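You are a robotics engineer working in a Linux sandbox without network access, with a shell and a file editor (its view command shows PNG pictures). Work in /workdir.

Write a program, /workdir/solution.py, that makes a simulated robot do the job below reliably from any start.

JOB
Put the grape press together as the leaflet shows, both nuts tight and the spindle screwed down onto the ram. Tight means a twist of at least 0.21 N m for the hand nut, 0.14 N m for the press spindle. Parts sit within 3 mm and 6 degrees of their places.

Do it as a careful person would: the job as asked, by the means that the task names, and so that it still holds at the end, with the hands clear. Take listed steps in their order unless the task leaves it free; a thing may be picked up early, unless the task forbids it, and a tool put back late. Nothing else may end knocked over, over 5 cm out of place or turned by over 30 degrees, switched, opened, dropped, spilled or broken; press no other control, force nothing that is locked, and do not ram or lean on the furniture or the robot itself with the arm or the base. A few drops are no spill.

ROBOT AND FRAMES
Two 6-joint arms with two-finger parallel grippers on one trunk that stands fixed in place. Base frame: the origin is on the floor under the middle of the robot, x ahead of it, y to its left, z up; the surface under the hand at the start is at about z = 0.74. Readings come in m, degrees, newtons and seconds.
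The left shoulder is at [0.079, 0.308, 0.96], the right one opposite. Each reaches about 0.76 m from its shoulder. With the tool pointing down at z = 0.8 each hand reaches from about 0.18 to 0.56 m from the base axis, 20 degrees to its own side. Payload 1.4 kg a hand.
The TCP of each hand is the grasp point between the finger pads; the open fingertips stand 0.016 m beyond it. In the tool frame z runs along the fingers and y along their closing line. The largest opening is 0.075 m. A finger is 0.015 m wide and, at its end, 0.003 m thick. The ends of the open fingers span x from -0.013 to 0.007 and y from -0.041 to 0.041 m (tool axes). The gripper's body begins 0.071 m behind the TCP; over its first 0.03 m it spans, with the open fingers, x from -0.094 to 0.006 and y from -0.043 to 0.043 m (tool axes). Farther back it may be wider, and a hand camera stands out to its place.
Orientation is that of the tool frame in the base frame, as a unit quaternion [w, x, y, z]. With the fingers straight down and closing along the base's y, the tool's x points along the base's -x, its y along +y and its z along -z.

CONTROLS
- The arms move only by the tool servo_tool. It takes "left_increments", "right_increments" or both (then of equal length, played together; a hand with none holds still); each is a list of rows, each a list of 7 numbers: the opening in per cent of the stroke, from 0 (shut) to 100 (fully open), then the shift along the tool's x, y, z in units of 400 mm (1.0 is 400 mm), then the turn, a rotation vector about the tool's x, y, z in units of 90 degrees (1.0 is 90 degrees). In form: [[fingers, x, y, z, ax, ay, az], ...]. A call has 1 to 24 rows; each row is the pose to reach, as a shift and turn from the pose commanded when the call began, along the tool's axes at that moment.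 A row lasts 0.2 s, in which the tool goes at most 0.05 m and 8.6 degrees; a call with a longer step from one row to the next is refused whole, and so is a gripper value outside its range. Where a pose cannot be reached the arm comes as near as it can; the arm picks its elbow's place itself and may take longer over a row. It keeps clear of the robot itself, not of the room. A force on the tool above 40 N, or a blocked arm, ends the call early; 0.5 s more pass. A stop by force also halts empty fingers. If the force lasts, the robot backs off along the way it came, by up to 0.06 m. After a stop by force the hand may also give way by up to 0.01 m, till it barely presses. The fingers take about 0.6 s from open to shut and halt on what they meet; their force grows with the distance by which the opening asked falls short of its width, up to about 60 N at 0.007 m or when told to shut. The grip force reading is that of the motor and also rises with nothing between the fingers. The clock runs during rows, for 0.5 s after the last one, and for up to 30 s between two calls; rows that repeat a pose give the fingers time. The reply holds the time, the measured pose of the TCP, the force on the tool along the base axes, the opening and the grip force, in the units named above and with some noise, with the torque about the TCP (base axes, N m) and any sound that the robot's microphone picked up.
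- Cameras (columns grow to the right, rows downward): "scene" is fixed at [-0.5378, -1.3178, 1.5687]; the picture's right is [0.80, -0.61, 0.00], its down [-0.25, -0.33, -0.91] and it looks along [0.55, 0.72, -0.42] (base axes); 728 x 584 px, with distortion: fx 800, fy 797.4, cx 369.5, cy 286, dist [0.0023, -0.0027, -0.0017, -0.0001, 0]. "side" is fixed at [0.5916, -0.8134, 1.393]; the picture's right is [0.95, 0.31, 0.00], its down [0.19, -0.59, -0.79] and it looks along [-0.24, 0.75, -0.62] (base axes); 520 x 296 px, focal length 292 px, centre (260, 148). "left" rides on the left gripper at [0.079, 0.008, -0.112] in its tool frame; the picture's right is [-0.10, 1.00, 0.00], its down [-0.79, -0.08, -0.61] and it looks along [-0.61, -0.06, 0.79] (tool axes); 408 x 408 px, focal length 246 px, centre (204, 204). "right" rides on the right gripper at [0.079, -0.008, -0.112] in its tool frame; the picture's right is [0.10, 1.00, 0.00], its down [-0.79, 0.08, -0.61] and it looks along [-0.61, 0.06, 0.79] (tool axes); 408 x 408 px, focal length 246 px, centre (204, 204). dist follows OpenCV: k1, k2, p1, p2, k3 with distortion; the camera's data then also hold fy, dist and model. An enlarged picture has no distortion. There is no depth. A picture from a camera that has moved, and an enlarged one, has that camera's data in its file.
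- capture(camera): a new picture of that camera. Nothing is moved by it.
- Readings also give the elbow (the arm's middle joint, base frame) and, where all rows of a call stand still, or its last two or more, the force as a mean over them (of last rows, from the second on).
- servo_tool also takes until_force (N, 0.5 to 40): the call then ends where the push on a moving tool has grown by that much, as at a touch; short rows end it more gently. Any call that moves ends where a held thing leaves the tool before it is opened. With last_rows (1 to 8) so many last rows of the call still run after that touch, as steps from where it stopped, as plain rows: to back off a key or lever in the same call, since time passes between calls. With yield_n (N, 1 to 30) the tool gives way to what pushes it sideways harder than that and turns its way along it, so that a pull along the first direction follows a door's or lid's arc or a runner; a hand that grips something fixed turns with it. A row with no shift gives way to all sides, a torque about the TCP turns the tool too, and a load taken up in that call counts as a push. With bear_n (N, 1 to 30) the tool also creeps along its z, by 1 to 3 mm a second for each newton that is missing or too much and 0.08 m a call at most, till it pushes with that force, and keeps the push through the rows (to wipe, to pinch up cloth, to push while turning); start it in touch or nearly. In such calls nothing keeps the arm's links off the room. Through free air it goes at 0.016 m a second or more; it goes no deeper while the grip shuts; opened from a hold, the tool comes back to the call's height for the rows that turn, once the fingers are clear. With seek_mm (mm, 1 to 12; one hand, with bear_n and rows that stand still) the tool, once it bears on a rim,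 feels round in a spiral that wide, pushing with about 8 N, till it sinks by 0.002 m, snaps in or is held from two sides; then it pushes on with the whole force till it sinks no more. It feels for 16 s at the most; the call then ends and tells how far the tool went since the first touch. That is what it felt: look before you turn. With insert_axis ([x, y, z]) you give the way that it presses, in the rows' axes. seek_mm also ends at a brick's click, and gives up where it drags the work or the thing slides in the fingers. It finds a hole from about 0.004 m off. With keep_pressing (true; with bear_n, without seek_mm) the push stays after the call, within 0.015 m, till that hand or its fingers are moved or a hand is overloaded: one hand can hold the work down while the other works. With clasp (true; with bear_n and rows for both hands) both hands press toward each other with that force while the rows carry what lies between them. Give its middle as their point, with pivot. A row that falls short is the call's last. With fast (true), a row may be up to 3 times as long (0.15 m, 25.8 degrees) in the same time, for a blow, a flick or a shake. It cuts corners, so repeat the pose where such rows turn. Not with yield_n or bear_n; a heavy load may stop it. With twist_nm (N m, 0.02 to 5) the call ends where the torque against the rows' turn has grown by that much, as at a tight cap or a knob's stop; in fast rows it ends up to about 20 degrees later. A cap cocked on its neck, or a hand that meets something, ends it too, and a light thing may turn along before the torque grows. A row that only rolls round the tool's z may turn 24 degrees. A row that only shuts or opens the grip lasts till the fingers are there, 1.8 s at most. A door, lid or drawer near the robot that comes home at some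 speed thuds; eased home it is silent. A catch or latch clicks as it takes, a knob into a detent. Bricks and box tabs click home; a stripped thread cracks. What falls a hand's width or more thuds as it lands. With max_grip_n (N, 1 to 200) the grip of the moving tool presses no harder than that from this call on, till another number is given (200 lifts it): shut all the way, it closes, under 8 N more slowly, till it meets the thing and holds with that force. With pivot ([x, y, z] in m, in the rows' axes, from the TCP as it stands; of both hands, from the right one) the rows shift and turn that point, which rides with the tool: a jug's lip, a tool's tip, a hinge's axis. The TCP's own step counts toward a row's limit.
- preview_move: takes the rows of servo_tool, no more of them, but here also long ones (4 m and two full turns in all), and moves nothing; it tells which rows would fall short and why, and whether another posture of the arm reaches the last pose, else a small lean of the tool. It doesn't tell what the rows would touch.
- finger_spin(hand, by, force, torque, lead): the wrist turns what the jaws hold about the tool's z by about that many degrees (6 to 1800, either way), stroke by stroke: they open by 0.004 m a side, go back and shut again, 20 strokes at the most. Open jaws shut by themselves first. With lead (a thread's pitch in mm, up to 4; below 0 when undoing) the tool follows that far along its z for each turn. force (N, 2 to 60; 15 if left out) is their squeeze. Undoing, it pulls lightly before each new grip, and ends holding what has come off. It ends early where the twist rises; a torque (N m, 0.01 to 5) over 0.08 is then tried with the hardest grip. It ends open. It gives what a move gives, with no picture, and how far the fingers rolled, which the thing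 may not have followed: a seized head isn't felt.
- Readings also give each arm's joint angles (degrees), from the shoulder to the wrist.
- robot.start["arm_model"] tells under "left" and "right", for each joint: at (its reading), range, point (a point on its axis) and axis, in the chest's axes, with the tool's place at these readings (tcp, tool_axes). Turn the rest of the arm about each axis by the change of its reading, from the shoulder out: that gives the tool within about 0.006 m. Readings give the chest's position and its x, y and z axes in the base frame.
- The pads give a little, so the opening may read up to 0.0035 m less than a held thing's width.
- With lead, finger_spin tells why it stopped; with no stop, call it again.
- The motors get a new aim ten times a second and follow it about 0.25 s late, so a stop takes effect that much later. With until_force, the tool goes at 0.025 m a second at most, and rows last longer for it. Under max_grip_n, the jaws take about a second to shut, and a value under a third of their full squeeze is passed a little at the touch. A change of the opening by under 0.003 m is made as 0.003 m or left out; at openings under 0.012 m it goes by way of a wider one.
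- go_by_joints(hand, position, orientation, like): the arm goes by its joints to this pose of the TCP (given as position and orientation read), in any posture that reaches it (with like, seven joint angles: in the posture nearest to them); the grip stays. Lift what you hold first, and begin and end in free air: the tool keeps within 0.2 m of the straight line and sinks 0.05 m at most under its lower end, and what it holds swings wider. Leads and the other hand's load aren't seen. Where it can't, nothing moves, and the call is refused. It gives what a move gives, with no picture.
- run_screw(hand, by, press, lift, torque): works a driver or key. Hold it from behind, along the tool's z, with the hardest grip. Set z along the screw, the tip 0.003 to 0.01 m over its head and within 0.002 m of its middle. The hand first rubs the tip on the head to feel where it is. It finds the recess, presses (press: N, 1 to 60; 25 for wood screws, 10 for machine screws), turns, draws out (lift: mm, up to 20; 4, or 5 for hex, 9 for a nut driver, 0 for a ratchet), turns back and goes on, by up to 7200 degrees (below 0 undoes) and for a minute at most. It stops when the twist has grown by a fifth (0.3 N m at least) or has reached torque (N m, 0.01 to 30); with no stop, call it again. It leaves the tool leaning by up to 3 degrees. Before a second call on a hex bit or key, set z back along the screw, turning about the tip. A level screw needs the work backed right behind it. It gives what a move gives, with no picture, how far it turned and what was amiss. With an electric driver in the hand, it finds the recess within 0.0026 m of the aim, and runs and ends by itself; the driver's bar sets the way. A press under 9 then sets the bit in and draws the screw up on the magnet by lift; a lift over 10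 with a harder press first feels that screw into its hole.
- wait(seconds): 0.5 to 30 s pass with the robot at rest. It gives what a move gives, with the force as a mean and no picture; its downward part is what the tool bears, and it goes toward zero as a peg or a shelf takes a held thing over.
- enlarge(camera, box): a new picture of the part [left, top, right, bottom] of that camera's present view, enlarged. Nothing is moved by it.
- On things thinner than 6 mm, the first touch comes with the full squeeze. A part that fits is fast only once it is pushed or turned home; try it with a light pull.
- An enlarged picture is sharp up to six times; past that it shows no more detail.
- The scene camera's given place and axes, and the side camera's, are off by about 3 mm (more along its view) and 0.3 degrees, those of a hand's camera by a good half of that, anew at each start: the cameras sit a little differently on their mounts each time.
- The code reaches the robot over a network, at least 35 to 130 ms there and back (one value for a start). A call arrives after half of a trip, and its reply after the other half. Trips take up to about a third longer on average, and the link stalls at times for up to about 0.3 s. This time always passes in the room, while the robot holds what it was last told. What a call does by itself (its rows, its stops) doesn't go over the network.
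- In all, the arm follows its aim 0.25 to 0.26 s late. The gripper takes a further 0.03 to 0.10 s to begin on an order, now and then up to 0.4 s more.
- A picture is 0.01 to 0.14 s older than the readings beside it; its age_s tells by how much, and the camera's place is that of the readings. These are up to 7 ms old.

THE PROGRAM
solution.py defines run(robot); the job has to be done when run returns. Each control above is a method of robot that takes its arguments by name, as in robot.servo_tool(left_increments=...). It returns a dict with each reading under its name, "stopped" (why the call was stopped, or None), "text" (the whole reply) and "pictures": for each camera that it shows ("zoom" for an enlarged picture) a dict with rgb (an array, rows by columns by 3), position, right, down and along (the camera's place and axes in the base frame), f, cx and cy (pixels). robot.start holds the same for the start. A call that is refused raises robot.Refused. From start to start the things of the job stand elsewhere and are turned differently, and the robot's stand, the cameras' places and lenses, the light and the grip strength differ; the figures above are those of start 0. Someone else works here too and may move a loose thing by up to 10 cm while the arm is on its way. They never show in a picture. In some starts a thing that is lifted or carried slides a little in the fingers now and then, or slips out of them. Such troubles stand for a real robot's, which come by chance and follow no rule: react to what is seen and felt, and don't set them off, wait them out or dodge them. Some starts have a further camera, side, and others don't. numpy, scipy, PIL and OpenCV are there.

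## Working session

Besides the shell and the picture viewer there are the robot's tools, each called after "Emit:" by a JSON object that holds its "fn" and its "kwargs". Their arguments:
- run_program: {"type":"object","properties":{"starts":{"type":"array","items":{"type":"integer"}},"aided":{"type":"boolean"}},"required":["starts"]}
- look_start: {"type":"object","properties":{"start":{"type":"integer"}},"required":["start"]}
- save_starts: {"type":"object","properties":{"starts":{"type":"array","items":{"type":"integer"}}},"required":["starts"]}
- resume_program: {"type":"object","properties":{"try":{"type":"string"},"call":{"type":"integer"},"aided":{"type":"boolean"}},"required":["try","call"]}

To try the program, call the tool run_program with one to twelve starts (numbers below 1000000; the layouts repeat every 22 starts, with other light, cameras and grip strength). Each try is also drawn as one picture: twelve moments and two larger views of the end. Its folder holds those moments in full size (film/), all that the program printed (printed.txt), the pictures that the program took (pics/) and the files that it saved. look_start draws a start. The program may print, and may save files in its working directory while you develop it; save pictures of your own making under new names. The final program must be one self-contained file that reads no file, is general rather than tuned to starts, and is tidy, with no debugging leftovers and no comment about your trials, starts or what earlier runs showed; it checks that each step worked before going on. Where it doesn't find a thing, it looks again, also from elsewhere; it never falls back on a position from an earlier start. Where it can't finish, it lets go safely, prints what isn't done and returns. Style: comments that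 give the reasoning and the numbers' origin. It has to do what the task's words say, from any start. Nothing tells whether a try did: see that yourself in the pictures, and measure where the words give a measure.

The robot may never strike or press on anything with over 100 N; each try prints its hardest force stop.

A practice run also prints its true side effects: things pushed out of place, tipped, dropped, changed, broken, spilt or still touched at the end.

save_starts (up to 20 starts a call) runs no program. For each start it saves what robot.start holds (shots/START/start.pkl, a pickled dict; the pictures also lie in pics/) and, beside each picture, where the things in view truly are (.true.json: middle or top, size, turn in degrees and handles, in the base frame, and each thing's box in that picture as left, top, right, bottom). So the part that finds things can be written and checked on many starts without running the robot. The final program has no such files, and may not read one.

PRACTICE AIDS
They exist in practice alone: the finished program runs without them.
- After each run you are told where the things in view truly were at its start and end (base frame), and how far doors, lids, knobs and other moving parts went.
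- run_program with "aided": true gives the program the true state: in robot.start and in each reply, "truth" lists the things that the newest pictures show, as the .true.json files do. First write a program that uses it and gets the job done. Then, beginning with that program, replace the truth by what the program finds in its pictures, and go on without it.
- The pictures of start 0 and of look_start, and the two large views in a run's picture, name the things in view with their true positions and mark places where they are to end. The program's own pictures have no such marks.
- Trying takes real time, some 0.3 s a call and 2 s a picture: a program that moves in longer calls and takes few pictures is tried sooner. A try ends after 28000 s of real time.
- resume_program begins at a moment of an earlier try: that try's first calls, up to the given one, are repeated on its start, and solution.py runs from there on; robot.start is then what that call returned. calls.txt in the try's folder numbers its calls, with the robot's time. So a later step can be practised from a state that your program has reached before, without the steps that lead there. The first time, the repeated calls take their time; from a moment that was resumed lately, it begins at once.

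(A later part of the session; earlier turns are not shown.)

```bash
cd /workdir && cat src/h_plan.py src/e_kinds.py
```

```text
# ---------------------------------------------------------------------------
# Planning: which hand takes a part how, where it changes grip, and how the arm gets there
# ---------------------------------------------------------------------------
ROOM = 20 * MM          # kept on the way
STRAY = 40 * MM         # how far the soft arm may swing off its path at full speed; slower, it strays that much less
GAP = 12 * MM           # how much wider than a part the fingers open
REACH_IN = 32 * MM      # from this far back the fingers go in straight
REGRIP = 2.5            # the cost of setting a part down and taking it up again


class Surroundings:
    """All that an arm has to keep clear of, leaving out the things in `but`."""

    def __init__(self, world, hand, but=()):
        self.hand = hand
        self.solids = [world.trunk] + [(thing.shape, thing.pose) for thing in world.known(but) if not thing.held]
        other = next(h for h in world.hands if h is not hand)
        self.other = [balls[FINGERS:] for balls in other.arm.balls(other.q, other.arm.opening)]

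    def balls(self, q, opening):
        """The arm's balls; those of body and links, which were measured more coarsely, are made larger."""
        centres, radii = self.hand.arm.balls(q, opening)
        return centres, radii + np.where(np.arange(len(radii)) < FINGERS, 0, radii / 5)

    @staticmethod
    def distance(centres, radii, solids, most=1.5 * ROOM):
        """The least distance of each set of balls from the solids, up to `most`."""
        least = np.full(centres.shape[:-1], most)
        radii = np.broadcast_to(radii, least.shape)
        for shape, pose in solids:
            local = apply(inv(pose), centres)
            near = np.maximum(shape.bounds[0] - local, local - shape.bounds[1]).max(axis=-1) < radii + least
            least[near] = np.minimum(least[near], shape.distance(local[near]) - radii[near])
        return least.min(axis=-1)

    def clearance(self, q, opening, held=None, most=1.5 * ROOM):
        """How far the arm and what it holds are from everything else, for a stack of postures."""
        centres, radii = self.balls(q, opening)
        apart = (lengths(centres[:, FINGERS:, None] - self.other[0]) - self.other[1]).min(axis=-1) - radii[FINGERS:]
        if held:
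            T = self.hand.arm.tool(q) @ held.local
            centres = np.concatenate([centres, held.shape.skin @ T[:, :3, :3].swapaxes(1, 2) + T[:, None, :3, 3]], axis=1)
            radii = np.r_[radii, np.zeros(len(held.shape.skin))]
        return np.minimum.reduce([self.distance(centres, radii, self.solids, most), apart.min(axis=-1), self.hand.arm.folded(q),
                                  (centres[..., 2] - radii).min(axis=-1) - TABLE])

    def opening(self, tool, width):
        """The opening that gives the fingers the most room on their way in to a pose."""
        q = self.hand.arm.joints(np.array([tool @ shift(0, 0, -back) for back in np.linspace(0, REACH_IN, 5)]))
        openings = np.minimum(width + GAP * np.array([0.7, 1, 1.3, 1.6, 2]), STROKE)
        rooms = [self.distance(*(part[..., :FINGERS, :] if part.ndim > 1 else part[:FINGERS] for part in self.balls(q, opening)),
                               self.solids).min() - opening / 20 for opening in openings]
        return openings[np.argmax(rooms)]

    def exposure(self, points):
        """What it would cost to lose a part there: more from higher up, over other things, and toward the trunk."""
        crowd = sum(np.exp(-(lengths((points - apply(pose, shape.middle))[..., :2]) / (0.7 * shape.radius + 0.03)) ** 2)
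                    for shape, pose in self.solids[1:])
        return (points[..., 2] - TABLE) / 0.1 + crowd + 3 * ramp(points[..., 0], 0.24, 0.17)

    def detours(self, ends):
        """Postures round the way between two others: with the arm drawn back, and with the tool higher or aside."""
        arm, between = self.hand.arm, np.linspace(*ends, 5)
        raised = [q + np.array([0, -back, fold, back - fold - tip, 0, 0]) * DEG
                  for q in between[::2] for back in (6, 14, 28, 45) for fold in (-12, 5, 25) for tip in (0, 20)]
        tools = arm.tool(between)
        low, high = sorted(tools[[0, -1], 2, 3])
        asides = [0 * X] + [(0.12 if heading % 90 else 0.07) * radial(heading) for heading in range(0, 360, 45)]
        aside = arm.joints(np.array([shift(*way + Z * (height - T[2, 3])) @ T for T in tools for way in asides
                                     for height in (low + 0.015, (low + high) / 2 + 0.03, high + 0.015, high + 0.08)]))
        return np.vstack([np.clip(raised, LOWEST + 3 * DEG, HIGHEST - 3 * DEG), aside[slack(aside) > 5 * DEG]])

    def path(self, goal, opening, held=None):
        """Postures to go through from the present one to the goal. Parts are carried low and over the bare table."""
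        arm, ends = self.hand.arm, np.array([self.hand.q, goal])
        nodes = np.vstack([ends, self.detours(ends)])
        tight, places = self.clearance(ends, opening, held), arm.tool(ends)[:, :3, 3]

        def clear(q, room):
            # Next to its ends the way may be as narrow as they are.
            away = lengths(arm.tool(q)[:, None, :3, 3] - places)
            return self.clearance(q, opening, held) > np.minimum(room, (tight - 1.5 * MM + 0.15 * away).min(axis=1))

        for room in (ROOM, ROOM / 2):
            free = nodes[clear(nodes, room)]
            apart = lengths((free[:, None] - free) * [1, 1, 1, 0.6, 0.5, 0.3])
            costs = apart + 0.2
            if held:
                middles = (arm.tool(free) @ held.local)[:, :3] @ np.r_[held.shape.middle, 1]
                legs = middles - middles[:, None]
                costs += 1.2 * lengths(legs) * sum(self.exposure(middles[:, None] + share * legs) for share in (0.125, 0.375, 0.625, 0.875))
            tried = set()
            while len(tried) < 800:
                total, before = shortest_path(costs, indices=0, return_predecessors=True)
                if total[1] == np.inf:
                    break
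                way = [1]
                while way[0]:
                    way.insert(0, before[way[0]])
                legs = [leg for leg in zip(way, way[1:]) if leg not in tried]
                if not legs:
                    return list(free[way[1:]])
                i, j = legs[0]
                tried.add((i, j))
                if not clear(np.linspace(free[i], free[j], 3 + int(norm(free[j] - free[i]) / (2.5 * DEG))), room).all():
                    costs[i, j] = costs[j, i] = np.inf
                    # Legs that begin and end near these two postures are likely to be blocked as well.
                    alike = np.outer(*np.exp(-(apart[[i, j]] / 0.35) ** 2))
                    costs += 0.8 * (alike + alike.T)
        raise Trouble(f"the {arm.side} arm finds no clear way")

    def paced(self, start, goal, opening, held):
        """Runs of postures a row apart, one run to a call: easing in and out, and slower where there is less room."""
        q = np.linspace(start, goal, 41)
        steps = row_lengths(self.hand.arm.tool(q))
        room = self.clearance((q[1:] + q[:-1]) / 2, opening, held, 2.5 * STRAY)
        along = np.cumsum(steps) - steps / 2
        # The pace changes by 0.12 of the full speed from row to row; it is down well before a narrow spot.
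        paces = np.r_[np.clip(room / (2.5 * STRAY), 0.18, 0.6 if held else 0.9), 0.15, 0.15]
        paces = np.sqrt(paces ** 2 + 0.24 * np.abs(along[:, None] - np.r_[along, 0, steps.sum()])).min(axis=1)
        times = np.r_[0, np.cumsum(steps / paces + 1e-6)]
        if times[-1] > MOST_ROWS - 3:
            middle = q[np.searchsorted(times, times[-1] / 2)]
            return self.paced(start, middle, opening, held) + self.paced(middle, goal, opening, held)
        shares = np.interp(np.linspace(0, times[-1], math.ceil(times[-1]) + 1)[1:], times, np.linspace(0, 1, 41))
        return [start + shares[:, None] * (goal - start)]


class Planner:
    def __init__(self, world):
        self.world = world

    def rate(self, hand, thing, place, grips, roughly=False, spare=1.0, planned=()):
        """The cost of each grip on the thing at a place, for each of its equal turns; inf where it won't do.

        `roughly` asks only whether the arm reaches; `spare` scales the margins asked for; `planned` are
        places to count as filled.
        """
        tools = place.pose @ thing.kind.turns @ np.array([grip.pose for grip in grips])[:, None]
        # The pads are to lie beside the part, not over and under it; only the large parts stand far enough off the table for more.
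        askew = np.abs(tools[..., 2, 1])
        costs = np.where(askew < (0.8 if thing.kind in (HALF, BAR) else 0.6), 4 * askew + [[grip.cost] for grip in grips], np.inf)
        fit = np.nonzero(costs < np.inf)
        # The empty hand comes and goes along its fingers, the part along the place's way.
        poses = [tools[fit] @ shift(0, 0, -back) for back in ((0,) if roughly else (0, 0.4 * REACH_IN, REACH_IN))]
        poses += [shift(*stop) @ tools[fit] for stop in place.way[:1 if roughly else None]]
        q = hand.arm.joints(np.stack(poses, axis=1))
        loose = slack(q - hand.offset).min(axis=1)
        # A stretched arm is softer, a nearly straight one bobs up and down, and a wrist bent far sideways follows less well.
        stretch = ramp(q[:, 0, 2], 75 * DEG, LOWEST[2]) + (q[:, 0, 4] / HIGHEST[4]) ** 2
        stretch += 2 * place.guided * ramp(q[..., 2].min(axis=1), 38 * DEG, 28 * DEG)
        own = np.where(loose > spare * 2.5 * DEG, stretch + 2 * ramp(loose, 14 * DEG, 2.5 * DEG) ** 2, np.inf)
        if not roughly:
            around = Surroundings(self.world, hand, [thing])
            around.solids += [(other.kind.shape, other.pose) for other in planned]
            widths = np.array([grip.width for grip in grips])[fit[0]]
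            for width in set(widths):
                some = (widths == width) & (own < np.inf)
                centres, radii = around.balls(q[some], width + GAP)
                room = np.minimum(around.distance(centres, radii, around.solids), hand.arm.folded(q[some])).min(axis=1, initial=1)
                # The open fingers also have to get past the part itself, which looks the same at every turn.
                itself = around.distance(centres[:, :3], radii, [(thing.shape, place.pose)]).min(axis=1, initial=1)
                # A lean that is a little off takes the camera and the body much farther off than the fingers.
                table = (centres[:, 0, :, 2] - radii - 6 * MM * (np.arange(len(radii)) >= FINGERS)).min(axis=1, initial=1) - TABLE
                own[some] += np.where(np.minimum.reduce([room, itself, table]) > (spare - 0.5) * 3 * MM,
                                      3 * ramp(room, 14 * MM, 0) ** 2 + 2 * ramp(itself, 4.5 * MM, 1.5 * MM)
                                      + 1.5 * ramp(table, 2.5 * MM, 0), np.inf)
            own += 6 * self.world.behind_trunk(hand, poses[2], apply(place.pose, thing.shape.middle))
            if place.owner:
                landmarks = apply(place.owner.root.pose, place.owner.root.shape.skin[:60])
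                own += 2 * ramp(self.world.cameras[hand].shows(shift(*place.way[-1]) @ tools[fit], landmarks), 0.15, 0)
        if place.guided and thing.kind is SPINDLE:
            # From above, its knob hides its tip.
            eyes = (inv(place.pose) @ tools[fit] @ self.world.cameras[hand].local)[:, :3, 3]
            own += 5 * ramp(unit(eyes)[:, 2], math.cos(29 * DEG), math.cos(17 * DEG))
        costs[fit] += own
        # What has failed here before is shunned: that hand a little, and that very grip more.
        failed = [grip for who, grip, spot in thing.setbacks if who is hand and norm(spot - place.pose[:3, 3]) < 0.06]
        return costs + [[len(failed) + 2.5 * failed.count(grip.square)] for grip in grips]

    def spare_places(self, thing):
        """Where the thing can be set down between grips: in its holder, or on the table amid the things' places."""
        kind, others = thing.kind, self.world.known([thing])
        places = [rack for rack in self.world.racks
                  if rack.kind is kind and rack.owner.known and self.world.sitter(rack) in (None, thing)]
        points = np.vstack(self.world.trodden + [apply(other.pose, other.shape.skin) for other in self.world.known() if not other.held])
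        table = cv2.convexHull(points[points[:, 2] < TABLE + 0.03, :2].astype(np.float32))
        cells = np.array([(x, y, 0) for x in np.arange(0.22, 0.66, 0.035) for y in np.arange(-0.45, 0.75, 0.035)
                          if cv2.pointPolygonTest(table, (float(x), float(y)), True) > 0.6 * kind.shape.radius])
        solids = [(other.shape, other.pose) for other in others]
        for rest, wobble in kind.layings:
            for pose in kind.lying(30, [rest]):
                room = Surroundings.distance(apply(pose, kind.shape.skin[:60]) + cells[:, None], 0, solids)
                places += [Socket(None, kind, shift(*cell) @ pose, wobble=wobble) for cell in cells[room > ROOM]]
        if thing.held and not thing.home.owner and Surroundings.distance(apply(thing.home.pose, kind.shape.skin), 0, solids) > 0:
            places.append(thing.home)
        return places

    def haven(self, thing, shunned=()):
        """The nearest spare place, away from the `shunned` things, where the hand can set down what it holds; else its home."""
        def cost(place):
            near = sum(ramp(norm((place.pose[:3, 3] - other.middle)[:2]) - other.shape.radius, 0.16, 0.08) for other in shunned)
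            return norm(gap(thing.pose, place.pose)[:3]) + place.wobble + near / 2

        places = sorted(self.spare_places(thing), key=cost)
        return next((place for place in places if self.rate(thing.parent, thing, place, [thing.grip], spare=0.4).min() < np.inf),
                    thing.home)

    def takes(self, thing, spare):
        """For each hand and grip: the cost of taking the thing where it is, and the Grip to go in with."""
        place, grips, found = thing.place, thing.kind.grips, []
        for hand in self.world.hands:
            found += zip(self.rate(hand, thing, place, grips, spare=spare).min(axis=1), grips)
        if min(cost for cost, _ in found) > 4:
            for k, (hand, grip) in enumerate(itertools.product(self.world.hands, grips)):
                costs = self.rate(hand, thing, place, grip.makeshifts, spare=0.6 * spare).min(axis=1) + 1
                if costs.min() < found[k][0]:
                    found[k] = costs.min(), grip.makeshifts[costs.argmin()]
        # A part that lies on top of it would be lifted along and fall.
        lifted = apply(thing.pose, thing.shape.skin) + np.array([5, 12, 22])[:, None, None] * MM * Z
        pinned = Surroundings.distance(lifted, 0, [(other.shape, other.pose) for other in self.world.loose([thing])]).min() < -1 * MM
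        return [(cost + 10 * pinned, grip) for cost, grip in found]

    def easiest(self, thing):
        """The cost, the hand and the Grip of the best way to take a thing."""
        holds = zip(self.takes(thing, 1), itertools.product(self.world.hands, thing.kind.grips))
        return min(((cost, hand, grip) for (cost, grip), (hand, _) in holds), key=lambda take: take[0])

    def blocker(self, thing):
        """A loose part that makes this one so hard to take that it is better moved first, or None."""
        best, least = None, min(self.easiest(thing)[0], 25)
        for other in self.world.loose([thing]) if least > 2 * REGRIP else ():
            if norm(other.middle - thing.middle) < 0.12 + other.shape.radius + thing.shape.radius:
                other.found = False
                cost = self.easiest(thing)[0] + REGRIP
                other.found = True
                if cost < least and (cost := cost + self.easiest(other)[0] / 2) < least:
                    best, least = other, cost
        return best

    def route(self, thing, goal, spare=1.0):
        """The first leg of the best way to the goal: the hand, its Grip, the place to go to, and the whole cost."""
        kind, hands = thing.kind, self.world.hands
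        holds = list(itertools.product(hands, kind.grips))
        if thing.held:
            first = [(np.inf, None)] * len(holds) + [(0, thing.grip)]
            holds.append((thing.parent, thing.grip))
        else:
            first = self.takes(thing, spare)

        def row(place, roughly):
            costs = [self.rate(hand, thing, place, kind.grips, roughly, spare).min(axis=1) for hand in hands]
            if thing.held:
                # A part that is in the hand already is worth narrower margins.
                costs.append(self.rate(thing.parent, thing, place, [holds[-1][1]], roughly, 0.4 * spare).min(axis=1))
            detour = sum(norm((place.pose - end.pose)[:2, 3]) for end in (thing, goal)) - norm((thing.pose - goal.pose)[:2, 3])
            return np.concatenate(costs) + (place is not goal) * (REGRIP + place.wobble + 1.5 * detour) / 2

        taking = np.array([cost for cost, _ in first])
        places, costs = [goal], row(goal, False)[None]
        if (taking + costs[0]).min() > taking.min() + costs[0].min() + REGRIP or np.isinf(taking + costs[0]).all():
            places += self.spare_places(thing)
            costs = np.array([costs[0]] + [row(place, True) for place in places[1:]])
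        # Places are checked for room only once the best way leads through them.
        checked = np.arange(len(places)) == 0
        # Once a part has fallen over, the way is planned afresh.
        last = checked | [place.wobble == TOPPLES for place in places]
        while True:
            onward, steps = np.where(last, 0, np.inf), []
            for _ in range(3):
                totals = costs + onward[:, None]
                by_hold = totals.min(axis=0)
                steps.append((totals.argmin(axis=0), (costs + by_hold).argmin(axis=1)))
                onward = np.where(last, 0, (costs + by_hold).min(axis=1))
            hold, total = (taking + by_hold).argmin(), (taking + by_hold).min()
            if total == np.inf:
                raise Trouble(f"no hand gets the {kind.name} to its place")
            way = [steps[-1][0][hold]]
            for next_place, next_hold in steps[-2::-1]:
                way.append(way[-1] if last[way[-1]] else next_place[next_hold[way[-1]]])
            if checked[way].all():
                return holds[hold][0], first[hold][1], places[way[0]], total
            for k in way:
                if not checked[k]:
                    costs[k], checked[k] = row(places[k], False), True
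            # The longer the search, the more an unchecked place has to promise.
            costs[~checked] += 0.01

    def strokes(self, thing, thread):
        """The hand, the Grip and the turns to go through, clockwise, that screw a knob down in few and easy strokes."""
        kind, options = thing.kind, []
        wide = [Grip(grip.pose, min(grip.width + GAP, STROKE - GAP), grip.cost) for grip in kind.grips
                if grip.width > 0.03 and grip.pose[2, 2] < -0.3]
        ends = [Socket(None, kind, kind.stance(pose), [(0, 0, 0)]) for pose in (thing.pose, thread.pose)]
        for hand in self.world.hands:
            costs = np.maximum(*[self.rate(hand, thing, place, wide) for place in ends])
            for (grip, row), first, count in itertools.product(zip(wide, costs), range(len(kind.turns)), range(3, 14)):
                run = first - np.arange(count)
                options.append((row[run].mean() + 12 / (count - 1), hand, grip, run * math.tau / len(kind.turns)))
        cost, *best = min(options, key=lambda option: option[0])
        if cost == np.inf:
            raise Trouble(f"no hand can turn the {kind.name}")
        return best


# ---------------------------------------------------------------------------
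# The kinds of things: how they lie on the table, and where the fingers can take them
# ---------------------------------------------------------------------------
TABLE = 0.74
UPRIGHT = np.eye(4)
TOTTERS, TOPPLES = 9, 30    # the wobbles of a pose that may fall over, and of one that is sure to
LEANS = range(-50, 71, 10)
LEVEL = [side * lean for side in (-1, 1) for lean in range(50, 141, 15)]     # for a round part that lies on its side


def tipped(axis, degrees, height):
    """A way to lie: tipped about an axis, with the origin that many mm over the table."""
    return shift(0, 0, height * MM) @ turn(axis * degrees * DEG)


class Grip:
    """A pose of the tool in a part's frame, with the part's width there. The fingertips go `bite` mm past the spot."""

    def __init__(self, pose, width, cost=0.0, square=None, bite=0):
        self.pose, self.width, self.cost, self.square, self.bite = pose, width, cost, square or self, bite

    @cached_property
    def makeshifts(self):
        """The same grip a little askew or shallower, for tight spots. Shutting the fingers squares the part up."""
        grips = []
        # At the end of the arm's reach, a degree of lean decides.
        angles = [(tip, 0, 0) for tip in range(-5, 5)] + list(itertools.product((0, 5), (0, -12, 12, -22, 22), (0, -15, 15, -30, 30)))
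        for (tip, cant, twist), back in itertools.product(angles, (0, 2.5, 5)):
            askew = turn(Z * twist * DEG) @ turn(np.array([cant, -tip, 0]) * DEG, Z * 8 * MM)
            # Canted, one of the fingers falls short.
            bite = self.bite - back - abs(cant) * DEG * self.width / MM / 4
            grips.append(Grip(self.pose @ askew @ shift(0, 0, -back * MM), self.width + (abs(cant) + abs(twist) / 2) / 8 * MM,
                              self.cost + (abs(cant) + abs(twist)) / 8 + back / 4 + 4 * ramp(bite, 3.5, -1), self, bite))
        return grips


def grips(point, yaw, leans, depth, width, cost=0.0):
    """Grips with the pads on either side of `point` (mm), which lies `depth` beyond the TCP.

    The tool leans about its closing line, which gains reach. Leaning backward costs more: it puts the
    fingers between the camera and the part's lower end.
    """
    return [Grip(placed(*np.array(point) * MM, yaw * DEG) @ turn(Y * (180 - lean) * DEG) @ shift(0, 0, -depth * MM),
                 width * MM, cost + min(abs(lean), 90) * (0.01 if lean > 0 else 0.04), bite=FINGER[0, 0] - depth) for lean in leans]


class Kind:
    """`period` is the turn about its z (degrees) after which it looks the same; 0 for a smooth round thing.

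    `rests` are the ways it usually lies, `falls` those after a fall. It may be set down in the first few of
    them, at the costs given in `wobbles`. Set down in one of the `slants`, it falls over the right way up.
    `mass` (kg) is reckoned from how far it makes the arm sag.
    """

    def __init__(self, name, shape, count, period, mass=0.0, rests=(UPRIGHT,), falls=(), grips=(), wobbles=(0,), slants=()):
        self.name, self.shape, self.count, self.period, self.mass = name, shape, count, period, mass
        self.rests, self.falls, self.grips = list(rests), list(falls), grips
        self.layings = [*zip(self.rests + self.falls, wobbles), *((slant, TOPPLES) for slant in slants)]
        self.round = period < 90
        self.turns = spins(2, np.arange(0, 360, 15 if self.round else period) * DEG)    # all as good as each other
        self.stuff = int(np.bincount(shape.stuff, TELLING[shape.stuff]).argmax())

    def lying(self, step, rests):
        """Its poses on the table, `step` degrees apart, each with its middle over the origin."""
        poses = []
        for rest in rests:
            standing = abs(rest[2, 2]) > 0.99
            yaws = np.arange(0, max(self.period, 1) if standing else 360, step)
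            rolls = (0, self.period / 2) if self.round and self.period and not standing else (0,)
            for yaw, roll in itertools.product(yaws, rolls):
                pose = turn(Z * yaw * DEG) @ rest @ turn(Z * roll * DEG)
                poses.append(shift(*-apply(pose, self.shape.middle)[:2], TABLE) @ pose)
        return poses

    @cached_property
    def tumbles(self):
        """Its poses at any slant, some 22 degrees apart, each with its middle at the origin."""
        poses = []
        for tilt in np.linspace(0, math.pi, 9):
            for yaw in np.linspace(0, math.tau, max(1, round(16 * math.sin(tilt))), endpoint=False):
                rolls = [0] if self.round else np.arange(0, self.period, 22.5) * DEG
                poses += [turn(Z * yaw) @ turn(Y * tilt) @ turn(Z * roll) @ shift(*-self.shape.middle) for roll in rolls]
        return poses

    def stance(self, pose):
        """The pose with a round thing's roll taken out, so that its y lies level."""
        if not self.round:
            return pose
        axis, T = pose[:3, 2], pose.copy()
        T[:3, 1] = unit(np.cross(axis, X) if abs(axis[2]) > 0.9 else np.cross(Z, axis))
        T[:3, 0] = np.cross(T[:3, 1], axis)
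        return T


# The grips keep the fingertips 3 mm or more over what the part stands on, at any lean.
PAN = Kind("pan", pan_shape(), 1, 360,
           grips=[g for x in (-ROD_X, ROD_X) for yaw in range(0, 360, 20) for g in grips((x, 0, 65), yaw, (50, 60), 0, 10)])
LEAFLET = Kind("leaflet", leaflet_shape(), 1, 360, rests=[tipped(X, 60, 5)])
HOLDER = Kind("parts holder", holder_shape(), 1, 360)
TUBE_STAND = Kind("spacer holder", tube_stand_shape(), 1, 180)
LADEN_STAND = tube_stand_shape(laden=True)      # white on a pale table, it is easier to spot by its tubes
DISH = Kind("strainer dish", dish_shape(), 1, 0, 0.06,
            grips=[g for y in (-53.5, 53.5) for g in grips((0, y, 13), 0, LEANS[4:], 10, 3)])
SIEVE = sieve_shape()
HALF = Kind("basket half", half_shape(), 2, 360, 0.17, falls=[tipped(Y, 90, 66.3), tipped(Y, -90, -1.4)], wobbles=(0, 2, 2),
            # The more upright the tool, the farther back along the curved wall its pads come to bear.
            grips=[g for stave in range(-60, 61, 20) for side in (-1, 1) for lean in LEANS[4:11]
                   for g in grips(61 * radial(stave) + Z * 75, stave + side * min(96.5 - lean / 5, 96), [lean], 4, 8, abs(stave) / 60)]
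            + [g for y in (-71, 71) for yaw in (0, 180) for g in grips((EYE_X, y, 72), yaw, LEANS[6:], 6, 29, 4)]
            # For a half that lies down: an end stave by its free edge, or a stave by the very end of it.
            + [g for end in (-1, 1) for side, leans in ((-end, (-60, -90, -120)), (end, (90, 120)))
               for g in grips(61.7 * radial(80 * end) + Z * 38, 80 * end - 90 * side, leans, 9, 8, 2)]
            + [g for stave in (-60, -40, 40, 60) for side in (-90, 90) for z, lean in ((81, 60), (4, -120))
               for g in grips(61.7 * radial(stave) + Z * z, stave + side, [lean], 6, 8, 2)])
STAPLE = Kind("staple", staple_shape(), 2, 180, 0.03, [UPRIGHT, tipped(X, 90, 6)],
              [tipped(X, 180, 37.9), tipped(Y, 90, 15.9)], wobbles=(TOTTERS, 0.5),
              grips=grips((0, 0, 31.5), 90, range(-30, 31, 10), 9.5, 32) + grips((0, 0, 34), 0, LEANS, 10, 12, 0.5)
              + [g for side in (-1, 1) for g in grips((0, -2.5 * side, 31.5), 90, side * np.arange(40, 131, 10), 11, 32)]
              + [g for side in (-1, 1) for g in grips((0, -2.5 * side, 28), 90, side * np.array([130, 140, 150]), 11, 32, 1)]
              + grips((0, 0, 37.7), 0, LEANS[5:], 10, 12, 1.5))
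RAM = Kind("ram", ram_shape(), 1, 0, 0.12, falls=[tipped(Y, 111, 50.8)], wobbles=(0, 1),
           grips=grips((0, 0, 88), 0, LEANS, 4, 30) + grips((0, 0, 85), 0, LEVEL, 6, 30, 2))
TUBE = Kind("spacer tube", tube_shape(), 2, 0, 0.05, falls=[tipped(Y, 90, 9.5)], wobbles=(1, 2),
            grips=grips((0, 0, 100), 0, LEANS, 4, 19) + grips((0, 0, 80), 0, LEANS, 4, 19, 0.7)
            + grips((0, 0, 85), 0, LEVEL, 10, 19, 2))
BAR = Kind("crossbar", bar_shape(), 1, 180, 0.2, falls=[tipped(X, 90, 15)], slants=[tipped(X, 42, 10)],
           grips=[g for x in (0, -20, 20, -40, 40, -60, 60) for g in grips((x, 0, 15), 0, LEANS[1:10], 5, 30, abs(x) / 15)]
           + [Grip(tipped(X, -90, 0) @ g.pose, g.width, g.cost, bite=g.bite)        # for when it lies on its side
              for x in (0, -30, 30) for g in grips((x, -11, 8), 0, LEANS[3:10], 9, 22, abs(x) / 15)])
NUT = Kind("nut", nut_shape(), 2, 45, 0.02, falls=[tipped(Y, 90, 16), tipped(X, 180, NUT_HEIGHT)], wobbles=(0, 3),
           grips=grips((0, 0, 11.5), 0, LEANS, 10, 31) + grips((0, 0, 9), 0, [*LEVEL, -170, -150, 150, 170], 11, 31, 2))
SPINDLE = Kind("spindle", spindle_shape(), 1, 60, 0.07, [tipped(Y, 73, 5), tipped(X, 180, SPINDLE_LENGTH), UPRIGHT],
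               wobbles=(0, 3, TOTTERS), grips=grips((0, 0, 74.5), 0, range(-110, 131, 10), 6, 48)
               + [g for z in (25, 42) for side in (-1, 1) for g in grips((0, 0, z), 0, side * np.arange(50, 141, 10), 10, 11, 1)])
# Large things first: once they are known, their pieces can't be taken for small ones.
KINDS = PAN, LEAFLET, HALF, RAM, BAR, HOLDER, DISH, TUBE_STAND, TUBE, SPINDLE, NUT, STAPLE
```

```bash
cd /workdir && cat src/b_arm.py; cat exp/heads.sh exp/brief.sh exp/ld.py exp/ed.py resume.sh
```

```text
# ---------------------------------------------------------------------------
# The arms. Link lengths and joint ranges are those of robot.start["arm_model"], put in one
# form for both sides: yaw, three pitches, wrist yaw and roll.
# ---------------------------------------------------------------------------
SHOULDER = np.array([0.06, 0.3, 0.0])       # the left yaw axis, from the chest
SHOULDER_OFFSET, UPPER_ARM, WRIST_LINK = 0.02, 0.264, 0.074
FOREARM = np.array([-0.06, 0.0, 0.245])
WRIST_TO_TCP = np.array([0.044, 0.0, 0.1663])
# The yaw is kept to the front, and the elbow (straight at 14 degrees) always a little bent.
LOWEST = np.array([-135, -86, 27, -86, -84, -116]) * DEG
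HIGHEST = np.array([135, 116, 172, 86, 84, 116]) * DEG
# How far each joint's friction lets it stand from its command, as the readings show.
PLAY = np.array([0.2, 0.8, 0.5, 0.45, 0.45, 0.47]) * DEG
STIR = 0.04 * DEG                                   # less than this, a joint isn't asked to move
STIFFNESS = np.array([80, 80, 80, 10, 10, 10])      # N m per radian, from how far a push bends the arm
FRICTION_FORCE = 20                                 # N; a reading above this is no longer the joints' friction
STROKE = 0.075
ROW_SHIFT, ROW_TURN, MOST_ROWS = 0.048, 8.4 * DEG, 24   # just within what servo_tool takes

# A finger's sections as the cameras show them, in mm in the tool frame: z, front x, back x, thickness.
FINGER = np.array([[16, 6, -5, 2.5], [0, 6.5, -14.5, 4.5], [-20, 8, -32.5, 9.5], [-52, 6, -60, 22]])


def spins(axis, angles):
    """A stack of poses, turned about base axis 0, 1 or 2."""
    i, j = (axis + 1) % 3, (axis + 2) % 3
    T = np.tile(np.eye(4), np.shape(angles) + (1, 1))
    T[..., i, i] = T[..., j, j] = np.cos(angles)
    T[..., j, i] = np.sin(angles)
    T[..., i, j] = -T[..., j, i]
    return T


def finger_balls():
    """Balls (x, y, z, radius) that fill the finger on the +y side of a shut gripper."""
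    balls = []
    for z in (14.5, 10.5, 6, 0, -7, -15, -24, -35, -47):
        front, back, thick = (np.interp(-z, -FINGER[:, 0], FINGER[:, k]) for k in (1, 2, 3))
        count = math.ceil((front - back - thick) / max(4.0, 0.7 * thick)) + 1
        balls += [(x, thick / 2, z, thick / 2) for x in np.linspace(front - thick / 2, back + thick / 2, count)]
    return np.array(balls + [(-68, 10, -52, 10), (-84, 10, -52, 10)]) * MM


def body_balls(sign):
    """Balls for the gripper's body, its roll motor, and the camera on its stalk."""
    balls = [(x, y, -76, 17) for x in (-8, -32, -56, -80) for y in (-40, -14, 14, 40)]
    balls += [(-44, 0, z, 35) for z in (-105, -135)]
    balls += [(x, 4 * sign, -123, 7) for x in range(0, 71, 14)] + [(86, 8 * sign, -121, 14)]
    return np.array(balls) * MM


FINGER_BALLS = finger_balls()
FINGERS = 2 * len(FINGER_BALLS)
LINK_BALLS = {1: np.array([(0, 0, z, 45) for z in (120, 180)] + [(0, 0, 264, 55)]) * MM,
              2: np.array([(-55, 0, 20, 52)] + [(-60, 0, z, 34) for z in (75, 115, 155, 195)] + [(-60, 0, 245, 45)]) * MM,
              3: np.array([(0, 0, 74, 40), (-45, 0, 70, 36)]) * MM}
# The shoulder's housing and the upper arm, as preview_move guards them: x, lowest z, highest z and radius of a rod.
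OWN_LINKS = np.array([(15, -110, 14, 56), (8, -18, 264, 41)]) * MM


class Chain:
    """The geometry of one arm. Every method takes single values or stacks of them."""

    def __init__(self, side, chest):
        self.sign = 1 if side == "left" else -1
        self.base = np.asarray(chest, float) + SHOULDER * [1, self.sign, 1]
        self.body = body_balls(self.sign)

    def frames(self, q):
        """The frame of each joint, then that of the tool."""
        q = np.asarray(q)
        offsets = self.base, X * SHOULDER_OFFSET, Z * UPPER_ARM, FOREARM, Z * WRIST_LINK, 0 * Z
        frames, T = [], np.eye(4)
        for k, (axis, offset) in enumerate(zip((2, 1, 1, 1, 0, 2), offsets)):
            T = T @ shift(*offset) @ spins(axis, q[..., k])
            frames.append(T)
        return frames + [T @ shift(*WRIST_TO_TCP)]

    def tool(self, q):
        return self.frames(q)[-1]

    def jacobian(self, q):
        """How the TCP shifts and the tool turns (base axes) with each joint."""
        frames = self.frames(q)
        axes = [T[:3, axis] for T, axis in zip(frames, (2, 1, 1, 1, 0, 2))]
        return np.array([np.r_[np.cross(a, frames[-1][:3, 3] - T[:3, 3]), a] for a, T in zip(axes, frames)]).T

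    def joints(self, T):
        """The elbow-up joints for a tool pose. Out of reach, the elbow comes out straight."""
        R = T[..., :3, :3]
        wrist = T[..., :3, 3] - R @ WRIST_TO_TCP - self.base
        yaw = np.arctan2(wrist[..., 1], wrist[..., 0])
        L = spins(2, -yaw)[..., :3, :3] @ R
        pitch = np.arctan2(L[..., 0, 2], L[..., 2, 2]) % math.tau
        sideways = -np.arcsin(np.clip(L[..., 1, 2], -1, 1))
        roll = np.arctan2(L[..., 1, 0], L[..., 1, 1])
        out = np.hypot(wrist[..., 0], wrist[..., 1]) - SHOULDER_OFFSET - WRIST_LINK * np.sin(pitch)
        up = wrist[..., 2] - WRIST_LINK * np.cos(pitch)
        a, b = UPPER_ARM, norm(FOREARM)
        bend = np.arccos(np.clip((out ** 2 + up ** 2 - a * a - b * b) / (2 * a * b), -1, 1))
        shoulder = np.arctan2(out, up) - np.arctan2(b * np.sin(bend), a + b * np.cos(bend))
        elbow = bend + math.atan2(-FOREARM[0], FOREARM[2])
        return np.stack([yaw, shoulder, elbow, pitch - shoulder - elbow, sideways, roll], axis=-1)

    def balls(self, q, opening):
        """Centres and radii of balls that fill the arm: first the fingers, then the body, then the links."""
        frames = self.frames(q)
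        finger = FINGER_BALLS + [0, opening / 2, 0, 0]
        groups = [(frames[-1], np.vstack([finger, finger * [1, -1, 1, 1], self.body]))]
        groups += [(frames[k], balls) for k, balls in LINK_BALLS.items()]
        centres = [balls[:, :3] @ np.swapaxes(T[..., :3, :3], -1, -2) + T[..., None, :3, 3] for T, balls in groups]
        return np.concatenate(centres, axis=-2), np.concatenate([balls[:, 3] for _, balls in groups])

    def folded(self, q):
        """How far the gripper's body and camera are from the arm's own shoulder and upper arm."""
        frames, rooms = self.frames(q), []
        for frame, (x, low, high, radius) in zip(frames, OWN_LINKS):
            T = np.linalg.inv(frame) @ frames[-1]
            points = self.body[:, :3] @ np.swapaxes(T[..., :3, :3], -1, -2) + T[..., None, :3, 3] - X * x
            points[..., 2] -= np.clip(points[..., 2], low, high)
            rooms.append((lengths(points) - self.body[:, 3] - radius).min(axis=-1))
        return np.minimum(*rooms)


def slack(q):
    """How far the joint nearest to an end of its range is from it; below zero, the pose is out of reach."""
    return np.minimum(q - LOWEST, HIGHEST - q).min(axis=-1)


def row_lengths(poses):
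    """The steps from pose to pose, as shares of the longest row."""
    steps = np.array([gap(A, B) for A, B in zip(poses, poses[1:])])
    return np.maximum(lengths(steps[:, :3]) / ROW_SHIFT, lengths(steps[:, 3:]) / ROW_TURN)


def read_pose(reply, side):
    w, *v = unit(reply[side + "_orientation"])
    return shift(*reply[side + "_position"]) @ turn(unit(v) * 2 * math.atan2(norm(v), w))


class Trouble(Exception):
    """A step didn't work out. The job takes stock and tries it again."""


class Arm(Chain):
    """Drives one arm to joint values as they are read, making up for the joints' friction and sag.

    A joint stays put while its command lies within a band round it, and trails at that band's end when
    it moves. The band's middle and half width (play) are learnt as the arm works.
    """

    def __init__(self, robot, side):
        super().__init__(side, robot.start["chest position"])
        self.robot, self.side = robot, side
        self.note(robot.start)
        self.command = self.read.copy()
        self.width = STROKE                  # the opening asked for
        self.weight, self.lever = 0.0, 0 * Z
        self.forget()

    def forget(self):
        self.band = np.c_[np.zeros(6), PLAY]
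        self.band_doubt = np.tile(np.diag([0.3 * DEG, 0.2 * DEG]) ** 2, (6, 1, 1))

    def note(self, reply):
        self.read = read_pose(reply, self.side)
        self.q = self.joints(self.read)
        self.angles = list(reply[self.side + "_joint angles"])
        self.opening = reply[self.side + "_opening"]
        self.force = norm(reply[self.side + "_ft_force"])
        self.torque = np.array(reply[self.side + "_ft_torque"])

    def arrived(self, reply, command, expected=()):
        """Takes in the reply to a move. True if it was stopped for an `expected` reason; other stops are Trouble."""
        self.note(reply)
        stopped = reply["stopped"]
        self.command = self.read.copy() if stopped else command     # as the robot has it
        if stopped and not any(reason in stopped for reason in expected):
            raise Trouble(f"the {self.side} arm was stopped: {stopped}")
        return bool(stopped)

    def send(self, poses, widths=None, **options):
        """Commands the poses, a row each. With twist_nm: True if a knob stood fast, so that the twist grew or the pads slipped."""
        plan = list(zip(poses, widths or [self.width] * len(poses)))
        for first in range(0, len(plan), MOST_ROWS):
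            part = plan[first:first + MOST_ROWS]
            steps = [(inv(self.command) @ T, width) for T, width in part]
            rows = [[100 * width / STROKE, *(D[:3, 3] / 0.4), *(turn_of(D) / (90 * DEG))] for D, width in steps]
            reply = self.robot.servo_tool(**{self.side + "_increments": np.array(rows).tolist()}, **options)
            command, self.width = part[-1]
            if self.arrived(reply, command, ("torque grew", "left the tool") if "twist_nm" in options else ()):
                return True
        return False

    def rows_through(self, commands):
        """Poses through the joint commands, as few as the length of a row allows."""
        poses, q = [self.command], self.joints(self.command)
        for goal in commands:
            for count in itertools.count(1):
                more = list(self.tool(np.linspace(q, goal, count + 1)[1:]))
                if row_lengths(poses[-1:] + more).max() <= 1:
                    break
            poses, q = poses + more, goal
        return poses[1:]

    def carry(self, mass, point=(0, 0, 0)):
        """Tells the arm what it bears from now on, and where in the tool frame."""
        self.weight, self.lever = 9.81 * mass, np.array(point)
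        self.band_doubt[1:4, 0, 0] += (0.2 * DEG) ** 2

    def sag(self, q):
        """How far the command has to lie from each joint for it to be in the middle of its band."""
        lift = np.r_[Z, np.cross(self.tool(q)[:3, :3] @ self.lever, Z)] * self.weight
        return self.band[:, 0] + lift @ self.jacobian(q) / STIFFNESS

    def lead(self, path):
        """Commands for a joint path, each at the end of the band toward which its joint moves."""
        play = self.band[:, 1]
        ahead = np.clip(self.joints(self.command) - self.q - self.sag(self.q), -play, play)
        commands, last = [], self.q
        for q in path:
            moving = np.abs(q - last) > STIR
            ahead = np.where(moving, play * np.sign(q - last), ahead)
            if not commands:
                commands.append(last + self.sag(last) + ahead)      # takes up the play, so all joints start together
            last = np.where(moving, q, last)
            commands.append(last + self.sag(last) + ahead)
        return commands

    def follow(self, path, **options):
        """Moves along a joint path."""
        far = min(1.0, norm(path[-1] - self.q) / (60 * DEG))
        self.band_doubt += far * np.diag([0.2 * DEG, 0.08 * DEG]) ** 2
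        poses = self.rows_through(self.lead(path))
        return self.send(poses + poses[-1:], **options)

    def jump(self, command):
        """A short step by joints: it is truer than rows are, and doesn't build on the last command."""
        T = self.tool(command)
        half = turn_of(T) / 2
        quaternion = [math.cos(norm(half)), *(unit(half) * math.sin(norm(half))).tolist()]
        try:
            reply = self.robot.go_by_joints(hand=self.side, position=T[:3, 3].tolist(), orientation=quaternion,
                                            like=self.angles)
        except self.robot.Refused:
            self.send(self.rows_through([command]))
        else:
            self.arrived(reply, T)

    def step(self, q):
        """One jump toward joint values. How far each joint gets tells where its band ends."""
        before, command = self.q, self.lead([q])[-1]
        self.jump(command)
        way = np.sign(q - before) * (np.abs(q - before) > STIR)
        # A joint that didn't stir has its band's end a little farther still.
        stuck = (self.q - before) * way < 0.75 * STIR
        surprise = command - self.q - self.sag(self.q) - way * (self.band[:, 1] - 2 * STIR * stuck)
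        for k in np.flatnonzero(way):
            h, P = np.array([1, way[k]]), self.band_doubt[k] + np.diag([0.05 * DEG, 0.01 * DEG]) ** 2
            gain = P @ h / (h @ P @ h + (0.13 * DEG) ** 2)
            self.band[k] += gain * surprise[k]
            self.band_doubt[k] = P - np.outer(gain, h @ P)
        self.band[:, 1] = np.clip(self.band[:, 1], 0.3 * PLAY, 3 * PLAY)

    def settle(self, q, within, tip=(0, 0, 0)):
        """Corrects in free air until `tip` (tool frame) is read that near its place, sideways.

        Height counts half as much, and a turn by a lever of 0.04 m.
        """
        goal, sizes = self.tool(q) @ shift(*tip), []
        for _ in range(6):
            error = gap(self.read @ shift(*tip), goal)
            sizes.append(max(norm(error[:2]), abs(error[2]) / 2, 0.04 * norm(error[3:])))
            # A joint that breaks loose may overshoot once; an arm that is held up stays far off.
            stuck = len(sizes) > 2 and min(sizes[-3:]) > max(4 * MM, within, 0.7 * sizes[-3])
            if stuck or self.force > FRICTION_FORCE:
                self.forget()
                raise Trouble(f"something holds the {self.side} arm up")
            if sizes[-1] < within:
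                break
            self.step(q)

    def relax(self):
        """Puts the command in the middle of the friction band, so that the arm pushes on nothing."""
        self.jump(self.q + self.sag(self.q))

    def fingers(self, width, **options):
        self.send([self.command], [min(width, STROKE)], **options)
#!/bin/bash
grep -E "DROP|DISH|PICK|PUT|GOAL|TROUBLE|STOP|SOUND|SCREW|TUG|LOSE|SURVEY|REFUSED" /workdir/runs/$1/say.txt | grep -v "missing \[\]" | sed -E 's/ +/ /g' | cut -c1-150 | head -${2:-60}
#!/bin/bash
# brief.sh RUN from to [width]
awk -v a=${2:-0} -v b=${3:-99999} '{n=substr($1,2)+0} n>=a && n<=b' /workdir/runs/$1/say.txt | sed -E 's/ ok [0-9.]+\/([0-9.]+)\/[0-9.]+ d/ \1 d/g; s/ +/ /g' | cut -c1-${4:-190}
import glob,os,sys
os.chdir('/tmp')
exec(''.join(open(f).read() for f in sorted(glob.glob(os.environ.get('SRC','/workdir/src')+'/*.py')) if 'dbg' not in f)+open('/workdir/exp/dbg.py').read())
def load(run,call):
    class R: pass
    return restore(open('/workdir/runs/%s/job%04d.pkl'%(run,call),'rb').read(),R()),pickle.load(open('/workdir/runs/%s/log.pkl'%run,'rb'))
def sub(f,a,b,n=1):
    f=f if '/' in f else __import__('glob').glob('/workdir/src/%s_*.py'%f)[0]
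    s=open(f).read(); assert s.count(a)>=1,(f,a); open(f,'w').write(s.replace(a,b) if n==0 else s.replace(a,b,n))
def cut(f,a,b,new):
    f=f if '/' in f else __import__('glob').glob('/workdir/src/%s_*.py'%f)[0]
    s=open(f).read(); i=s.index(a); j=s.index(b,i) if b else len(s); open(f,'w').write(s[:i]+new+s[j:])
#!/bin/bash
# resume.sh RUNDIR CALL [extra.py]
cd /workdir
python3 - "$@" > /tmp/res.py <<'P'
import sys,base64,zlib
print("RESUME=[%d,%r]"%(int(sys.argv[2]),base64.b64encode(zlib.compress(open('runs/%s/job%04d.pkl'%(sys.argv[1],int(sys.argv[2])),'rb').read())).decode()))
P
./build.sh exp/dbg.py /tmp/res.py $3
```

```bash
cd /workdir && exp/heads.sh 036_start12 200 | tail -60
```

```text
[1017] PUT left crossbar pan [411.7 157.5 865.3] t=1982
[1041] GOAL nut
[1041] PICK left nut at [ 381.8 -159.5 748.7] cost 0.3 t=2008
[1058] PUT left nut pan [510.4 174.1 894.5] t=2030
[1060] DROP nut [506.6 32.4 893.5] of 430.0 282.0
[1061] SOUND ['heard: thud']
[1062] TROUBLE dropped
[1064] LOSE nut [507.2 31. 894.9]
[1064] SURVEY missing ['nut']
[1064] GOAL nut
[1068] PICK left nut at [211.1 128.2 749.2] cost 1.2 t=2044
[1085] PUT left nut pan [510.3 174. 894.5] t=2104
[1087] DROP nut [424.2 87.2 921.5] of 388.0 262.0
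[1089] TROUBLE dropped
[1091] LOSE nut [424. 87.5 921.4]
[1091] SURVEY missing ['nut']
[1091] GOAL nut
[1096] PICK left nut at [423.4 85.1 853.3] cost 0.2 t=2122
[1110] PUT left nut pan [510.2 174.2 894.4] t=2178
[1134] SCREW left nut lean 20 [ 45. -75.] t=2202
[1297] GOAL nut
[1299] PICK right nut at [631.5 -36.3 755.4] cost 2.0 t=2570
[1312] PUT right nut pan [312.9 141.7 895.9] t=2589
[1342] PICK left nut at [307.4 143.8 904.4] cost 0.0 t=2640
[1357] PUT left nut pan [313.1 141.8 895.9] t=2657
[1403] PICK left nut at [307.4 141.9 904.7] cost 0.0 t=2698
[1414] TROUBLE the fingers didn't shut on the nut as they should
[1415] GOAL nut
[1416] PICK right nut at [305.6 140.8 904.7] cost 0.3 t=2719
[1421] LOSE nut [305.7 140.8 904.7]
[1421] TROUBLE the nut isn't seen where it should be
[1422] SURVEY missing ['nut']
[1422] GOAL nut
[1429] PICK left nut at [312.1 143.5 897.2] cost 0.1 t=2748
[1442] PUT left nut pan [313.3 141.7 895.9] t=2776
[1469] SOUND ['heard: thud']
[1472] LOSE nut [314.1 145.7 905.9]
[1472] TROUBLE the nut isn't seen where it should be
[1473] SURVEY missing ['nut']
[1473] GOAL nut
[1634] PICK left nut at [332.4 194.4 762. ] cost 3.7 t=3367
[1651] PUT left nut pan [312.7 142.7 895.8] t=3390
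[1677] SCREW left nut lean 0 [ 45. -135.] t=3423
[1841] GOAL spindle
[1842] PICK right spindle at [564.5 -89.7 755.3] cost 0.7 t=3732
[1848] LOSE spindle [564.5 -89.7 755.3]
[1848] TROUBLE the spindle isn't seen where it should be
[1849] TROUBLE the right arm doesn't reach
[1850] TROUBLE the right arm doesn't reach
[1851] TROUBLE the right arm doesn't reach
[1852] TROUBLE the right arm doesn't reach
[1853] TROUBLE the right arm doesn't reach
[1854] TROUBLE the right arm doesn't reach
[1855] TROUBLE the right arm doesn't reach
[1856] TROUBLE the right arm doesn't reach
[1857] TROUBLE the right arm doesn't reach
[1858] TROUBLE the right arm doesn't reach
[1859] TROUBLE the right arm doesn't reach
[1860] TROUBLE the right arm doesn't reach
[1861] TROUBLE the right arm doesn't reach
```

```bash
cd /workdir && exp/heads.sh 036_start13 130 | tail -95
```

```text
[308] PICK right ram at [ 358.5 -312.9 790. ] cost 0.2 t=441
[325] PUT right ram pan [444.5 -15.2 756.4] t=462
[327] DROP ram [ 374. -134.1 928.5] of 413.0 273.0
[328] SOUND ['heard: thud']
[329] TROUBLE dropped
[331] LOSE ram [ 377.3 -132.3 931.3]
[331] SURVEY missing ['ram']
[331] GOAL ram
[335] PICK ASIDE nut for ram
[335] PICK right nut at [ 315. -171.6 749.1] cost 0.0 t=475
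[339] TROUBLE no room for the hand at the nut
[340] GOAL ram
[340] PICK right ram at [ 362.2 -209.8 792.7] cost 0.2 t=500
[343] LOSE nut [ 330.2 -183.5 749.1]
[344] TROUBLE something has been moved
[346] SURVEY missing ['nut']
[346] GOAL ram
[351] PICK left ram at [ 361.6 -210. 790.6] cost 0.4 t=559
[367] PUT left ram pan [443.6 -15.7 756.4] t=581
[402] GOAL spacer tube
[402] PICK left spacer tube at [307.1 383.9 812.7] cost 0.5 t=616
[416] PUT left spacer tube pan [542.7 -8.4 752. ] t=635
[467] GOAL spacer tube
[467] PICK left spacer tube at [368.1 351. 813.2] cost 0.3 t=686
[481] PUT left spacer tube pan [343.5 -22.7 752.8] t=705
[507] GOAL crossbar
[510] PICK right crossbar at [ 258.3 -352.1 751.3] cost 0.2 t=745
[527] PUT right crossbar pan [443.5 -14.8 865.4] t=767
[565] GOAL nut
[565] PICK right nut at [ 327.3 -494.1 748.9] cost 0.4 t=802
[580] PUT right nut pan [544.3 -7. 895. ] t=851
[607] SCREW right nut lean 50 [ 90. -30.] t=879
[734] STOP stopped in row 18 (right hand): the held thing left the tool; the commanded pose is now the measured one
[758] GOAL nut
[758] PICK right nut at [265.7 4.3 756.5] cost 2.9 t=1182
[777] PUT right nut None [ 250.5 -127.3 756. ] t=1239
[779] STOP stopped in row 16 (right hand): the held thing left the tool; the commanded pose is now the measured one
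[779] SOUND ['heard: thud']
[779] TROUBLE the right arm was stopped: stopped in row 16 (right hand): the held thing left the tool; the commanded pose is now the measured one
[780] SOUND ['heard: thud, thud']
[781] LOSE nut [257.1 -71.6 862.6]
[781] SURVEY missing ['nut']
[781] GOAL nut
[883] PICK left nut at [170.8 348.7 756.3] cost 7.0 t=1594
[886] LOSE nut [170.8 348.7 756.3]
[886] TROUBLE the nut isn't seen where it should be
[887] SURVEY missing ['nut']
[887] GOAL nut
[1056] SURVEY missing ['nut']
[1056] TROUBLE no nut can be brought to its place
[1057] SURVEY missing ['nut']
[1057] GOAL nut
[1215] SURVEY missing ['nut']
[1215] TROUBLE no nut can be brought to its place
[1216] SURVEY missing ['nut']
[1216] GOAL nut
[1359] SURVEY missing ['nut']
[1359] TROUBLE no nut can be brought to its place
[1360] SURVEY missing ['nut']
[1360] GOAL nut
[1510] SURVEY missing ['nut']
[1510] TROUBLE no nut can be brought to its place
[1511] SURVEY missing ['nut']
[1511] GOAL nut
[1628] PICK right nut at [ 131. -431.3 753.8] cost 0.5 t=3541
[1630] LOSE nut [ 131. -431.3 753.8]
[1631] TROUBLE the nut isn't seen where it should be
[1633] SURVEY missing ['nut']
[1633] GOAL nut
[1768] PICK left nut at [168.8 342.1 750.8] cost 1.2 t=3957
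[1771] TROUBLE no room for the hand at the nut
[1772] GOAL nut
[1772] PICK left nut at [167.9 342.9 748.5] cost 7.0 t=4000
[1778] STOP stopped (left hand): the arm was blocked (hand on the robot's body); the commanded pose is now the measured one
[1778] TROUBLE the left arm was stopped: stopped (left hand): the arm was blocked (hand on the robot's body); the commanded pose is now the measured o
[1780] GOAL nut
[1780] PICK left nut at [168. 342.6 750.2] cost 7.0 t=4034
[1783] LOSE nut [168. 342.6 750.1]
[1783] TROUBLE the nut isn't seen where it should be
[1784] SURVEY missing ['nut']
[1784] GOAL nut
[1953] SURVEY missing ['nut']
[1953] TROUBLE no nut can be brought to its place
[1954] SURVEY missing ['nut']
[1954] GOAL nut
[2096] SURVEY missing ['nut']
[2096] TROUBLE no nut can be brought to its place
[2097] SURVEY missing ['nut']
[2097] GOAL nut
[2251] SURVEY missing ['nut']
[2251] TROUBLE no nut can be brought to its place
[2252] SURVEY missing ['nut']
[2252] GOAL nut
[2394] SURVEY missing ['nut']
[2394] TROUBLE no nut can be brought to its place
```

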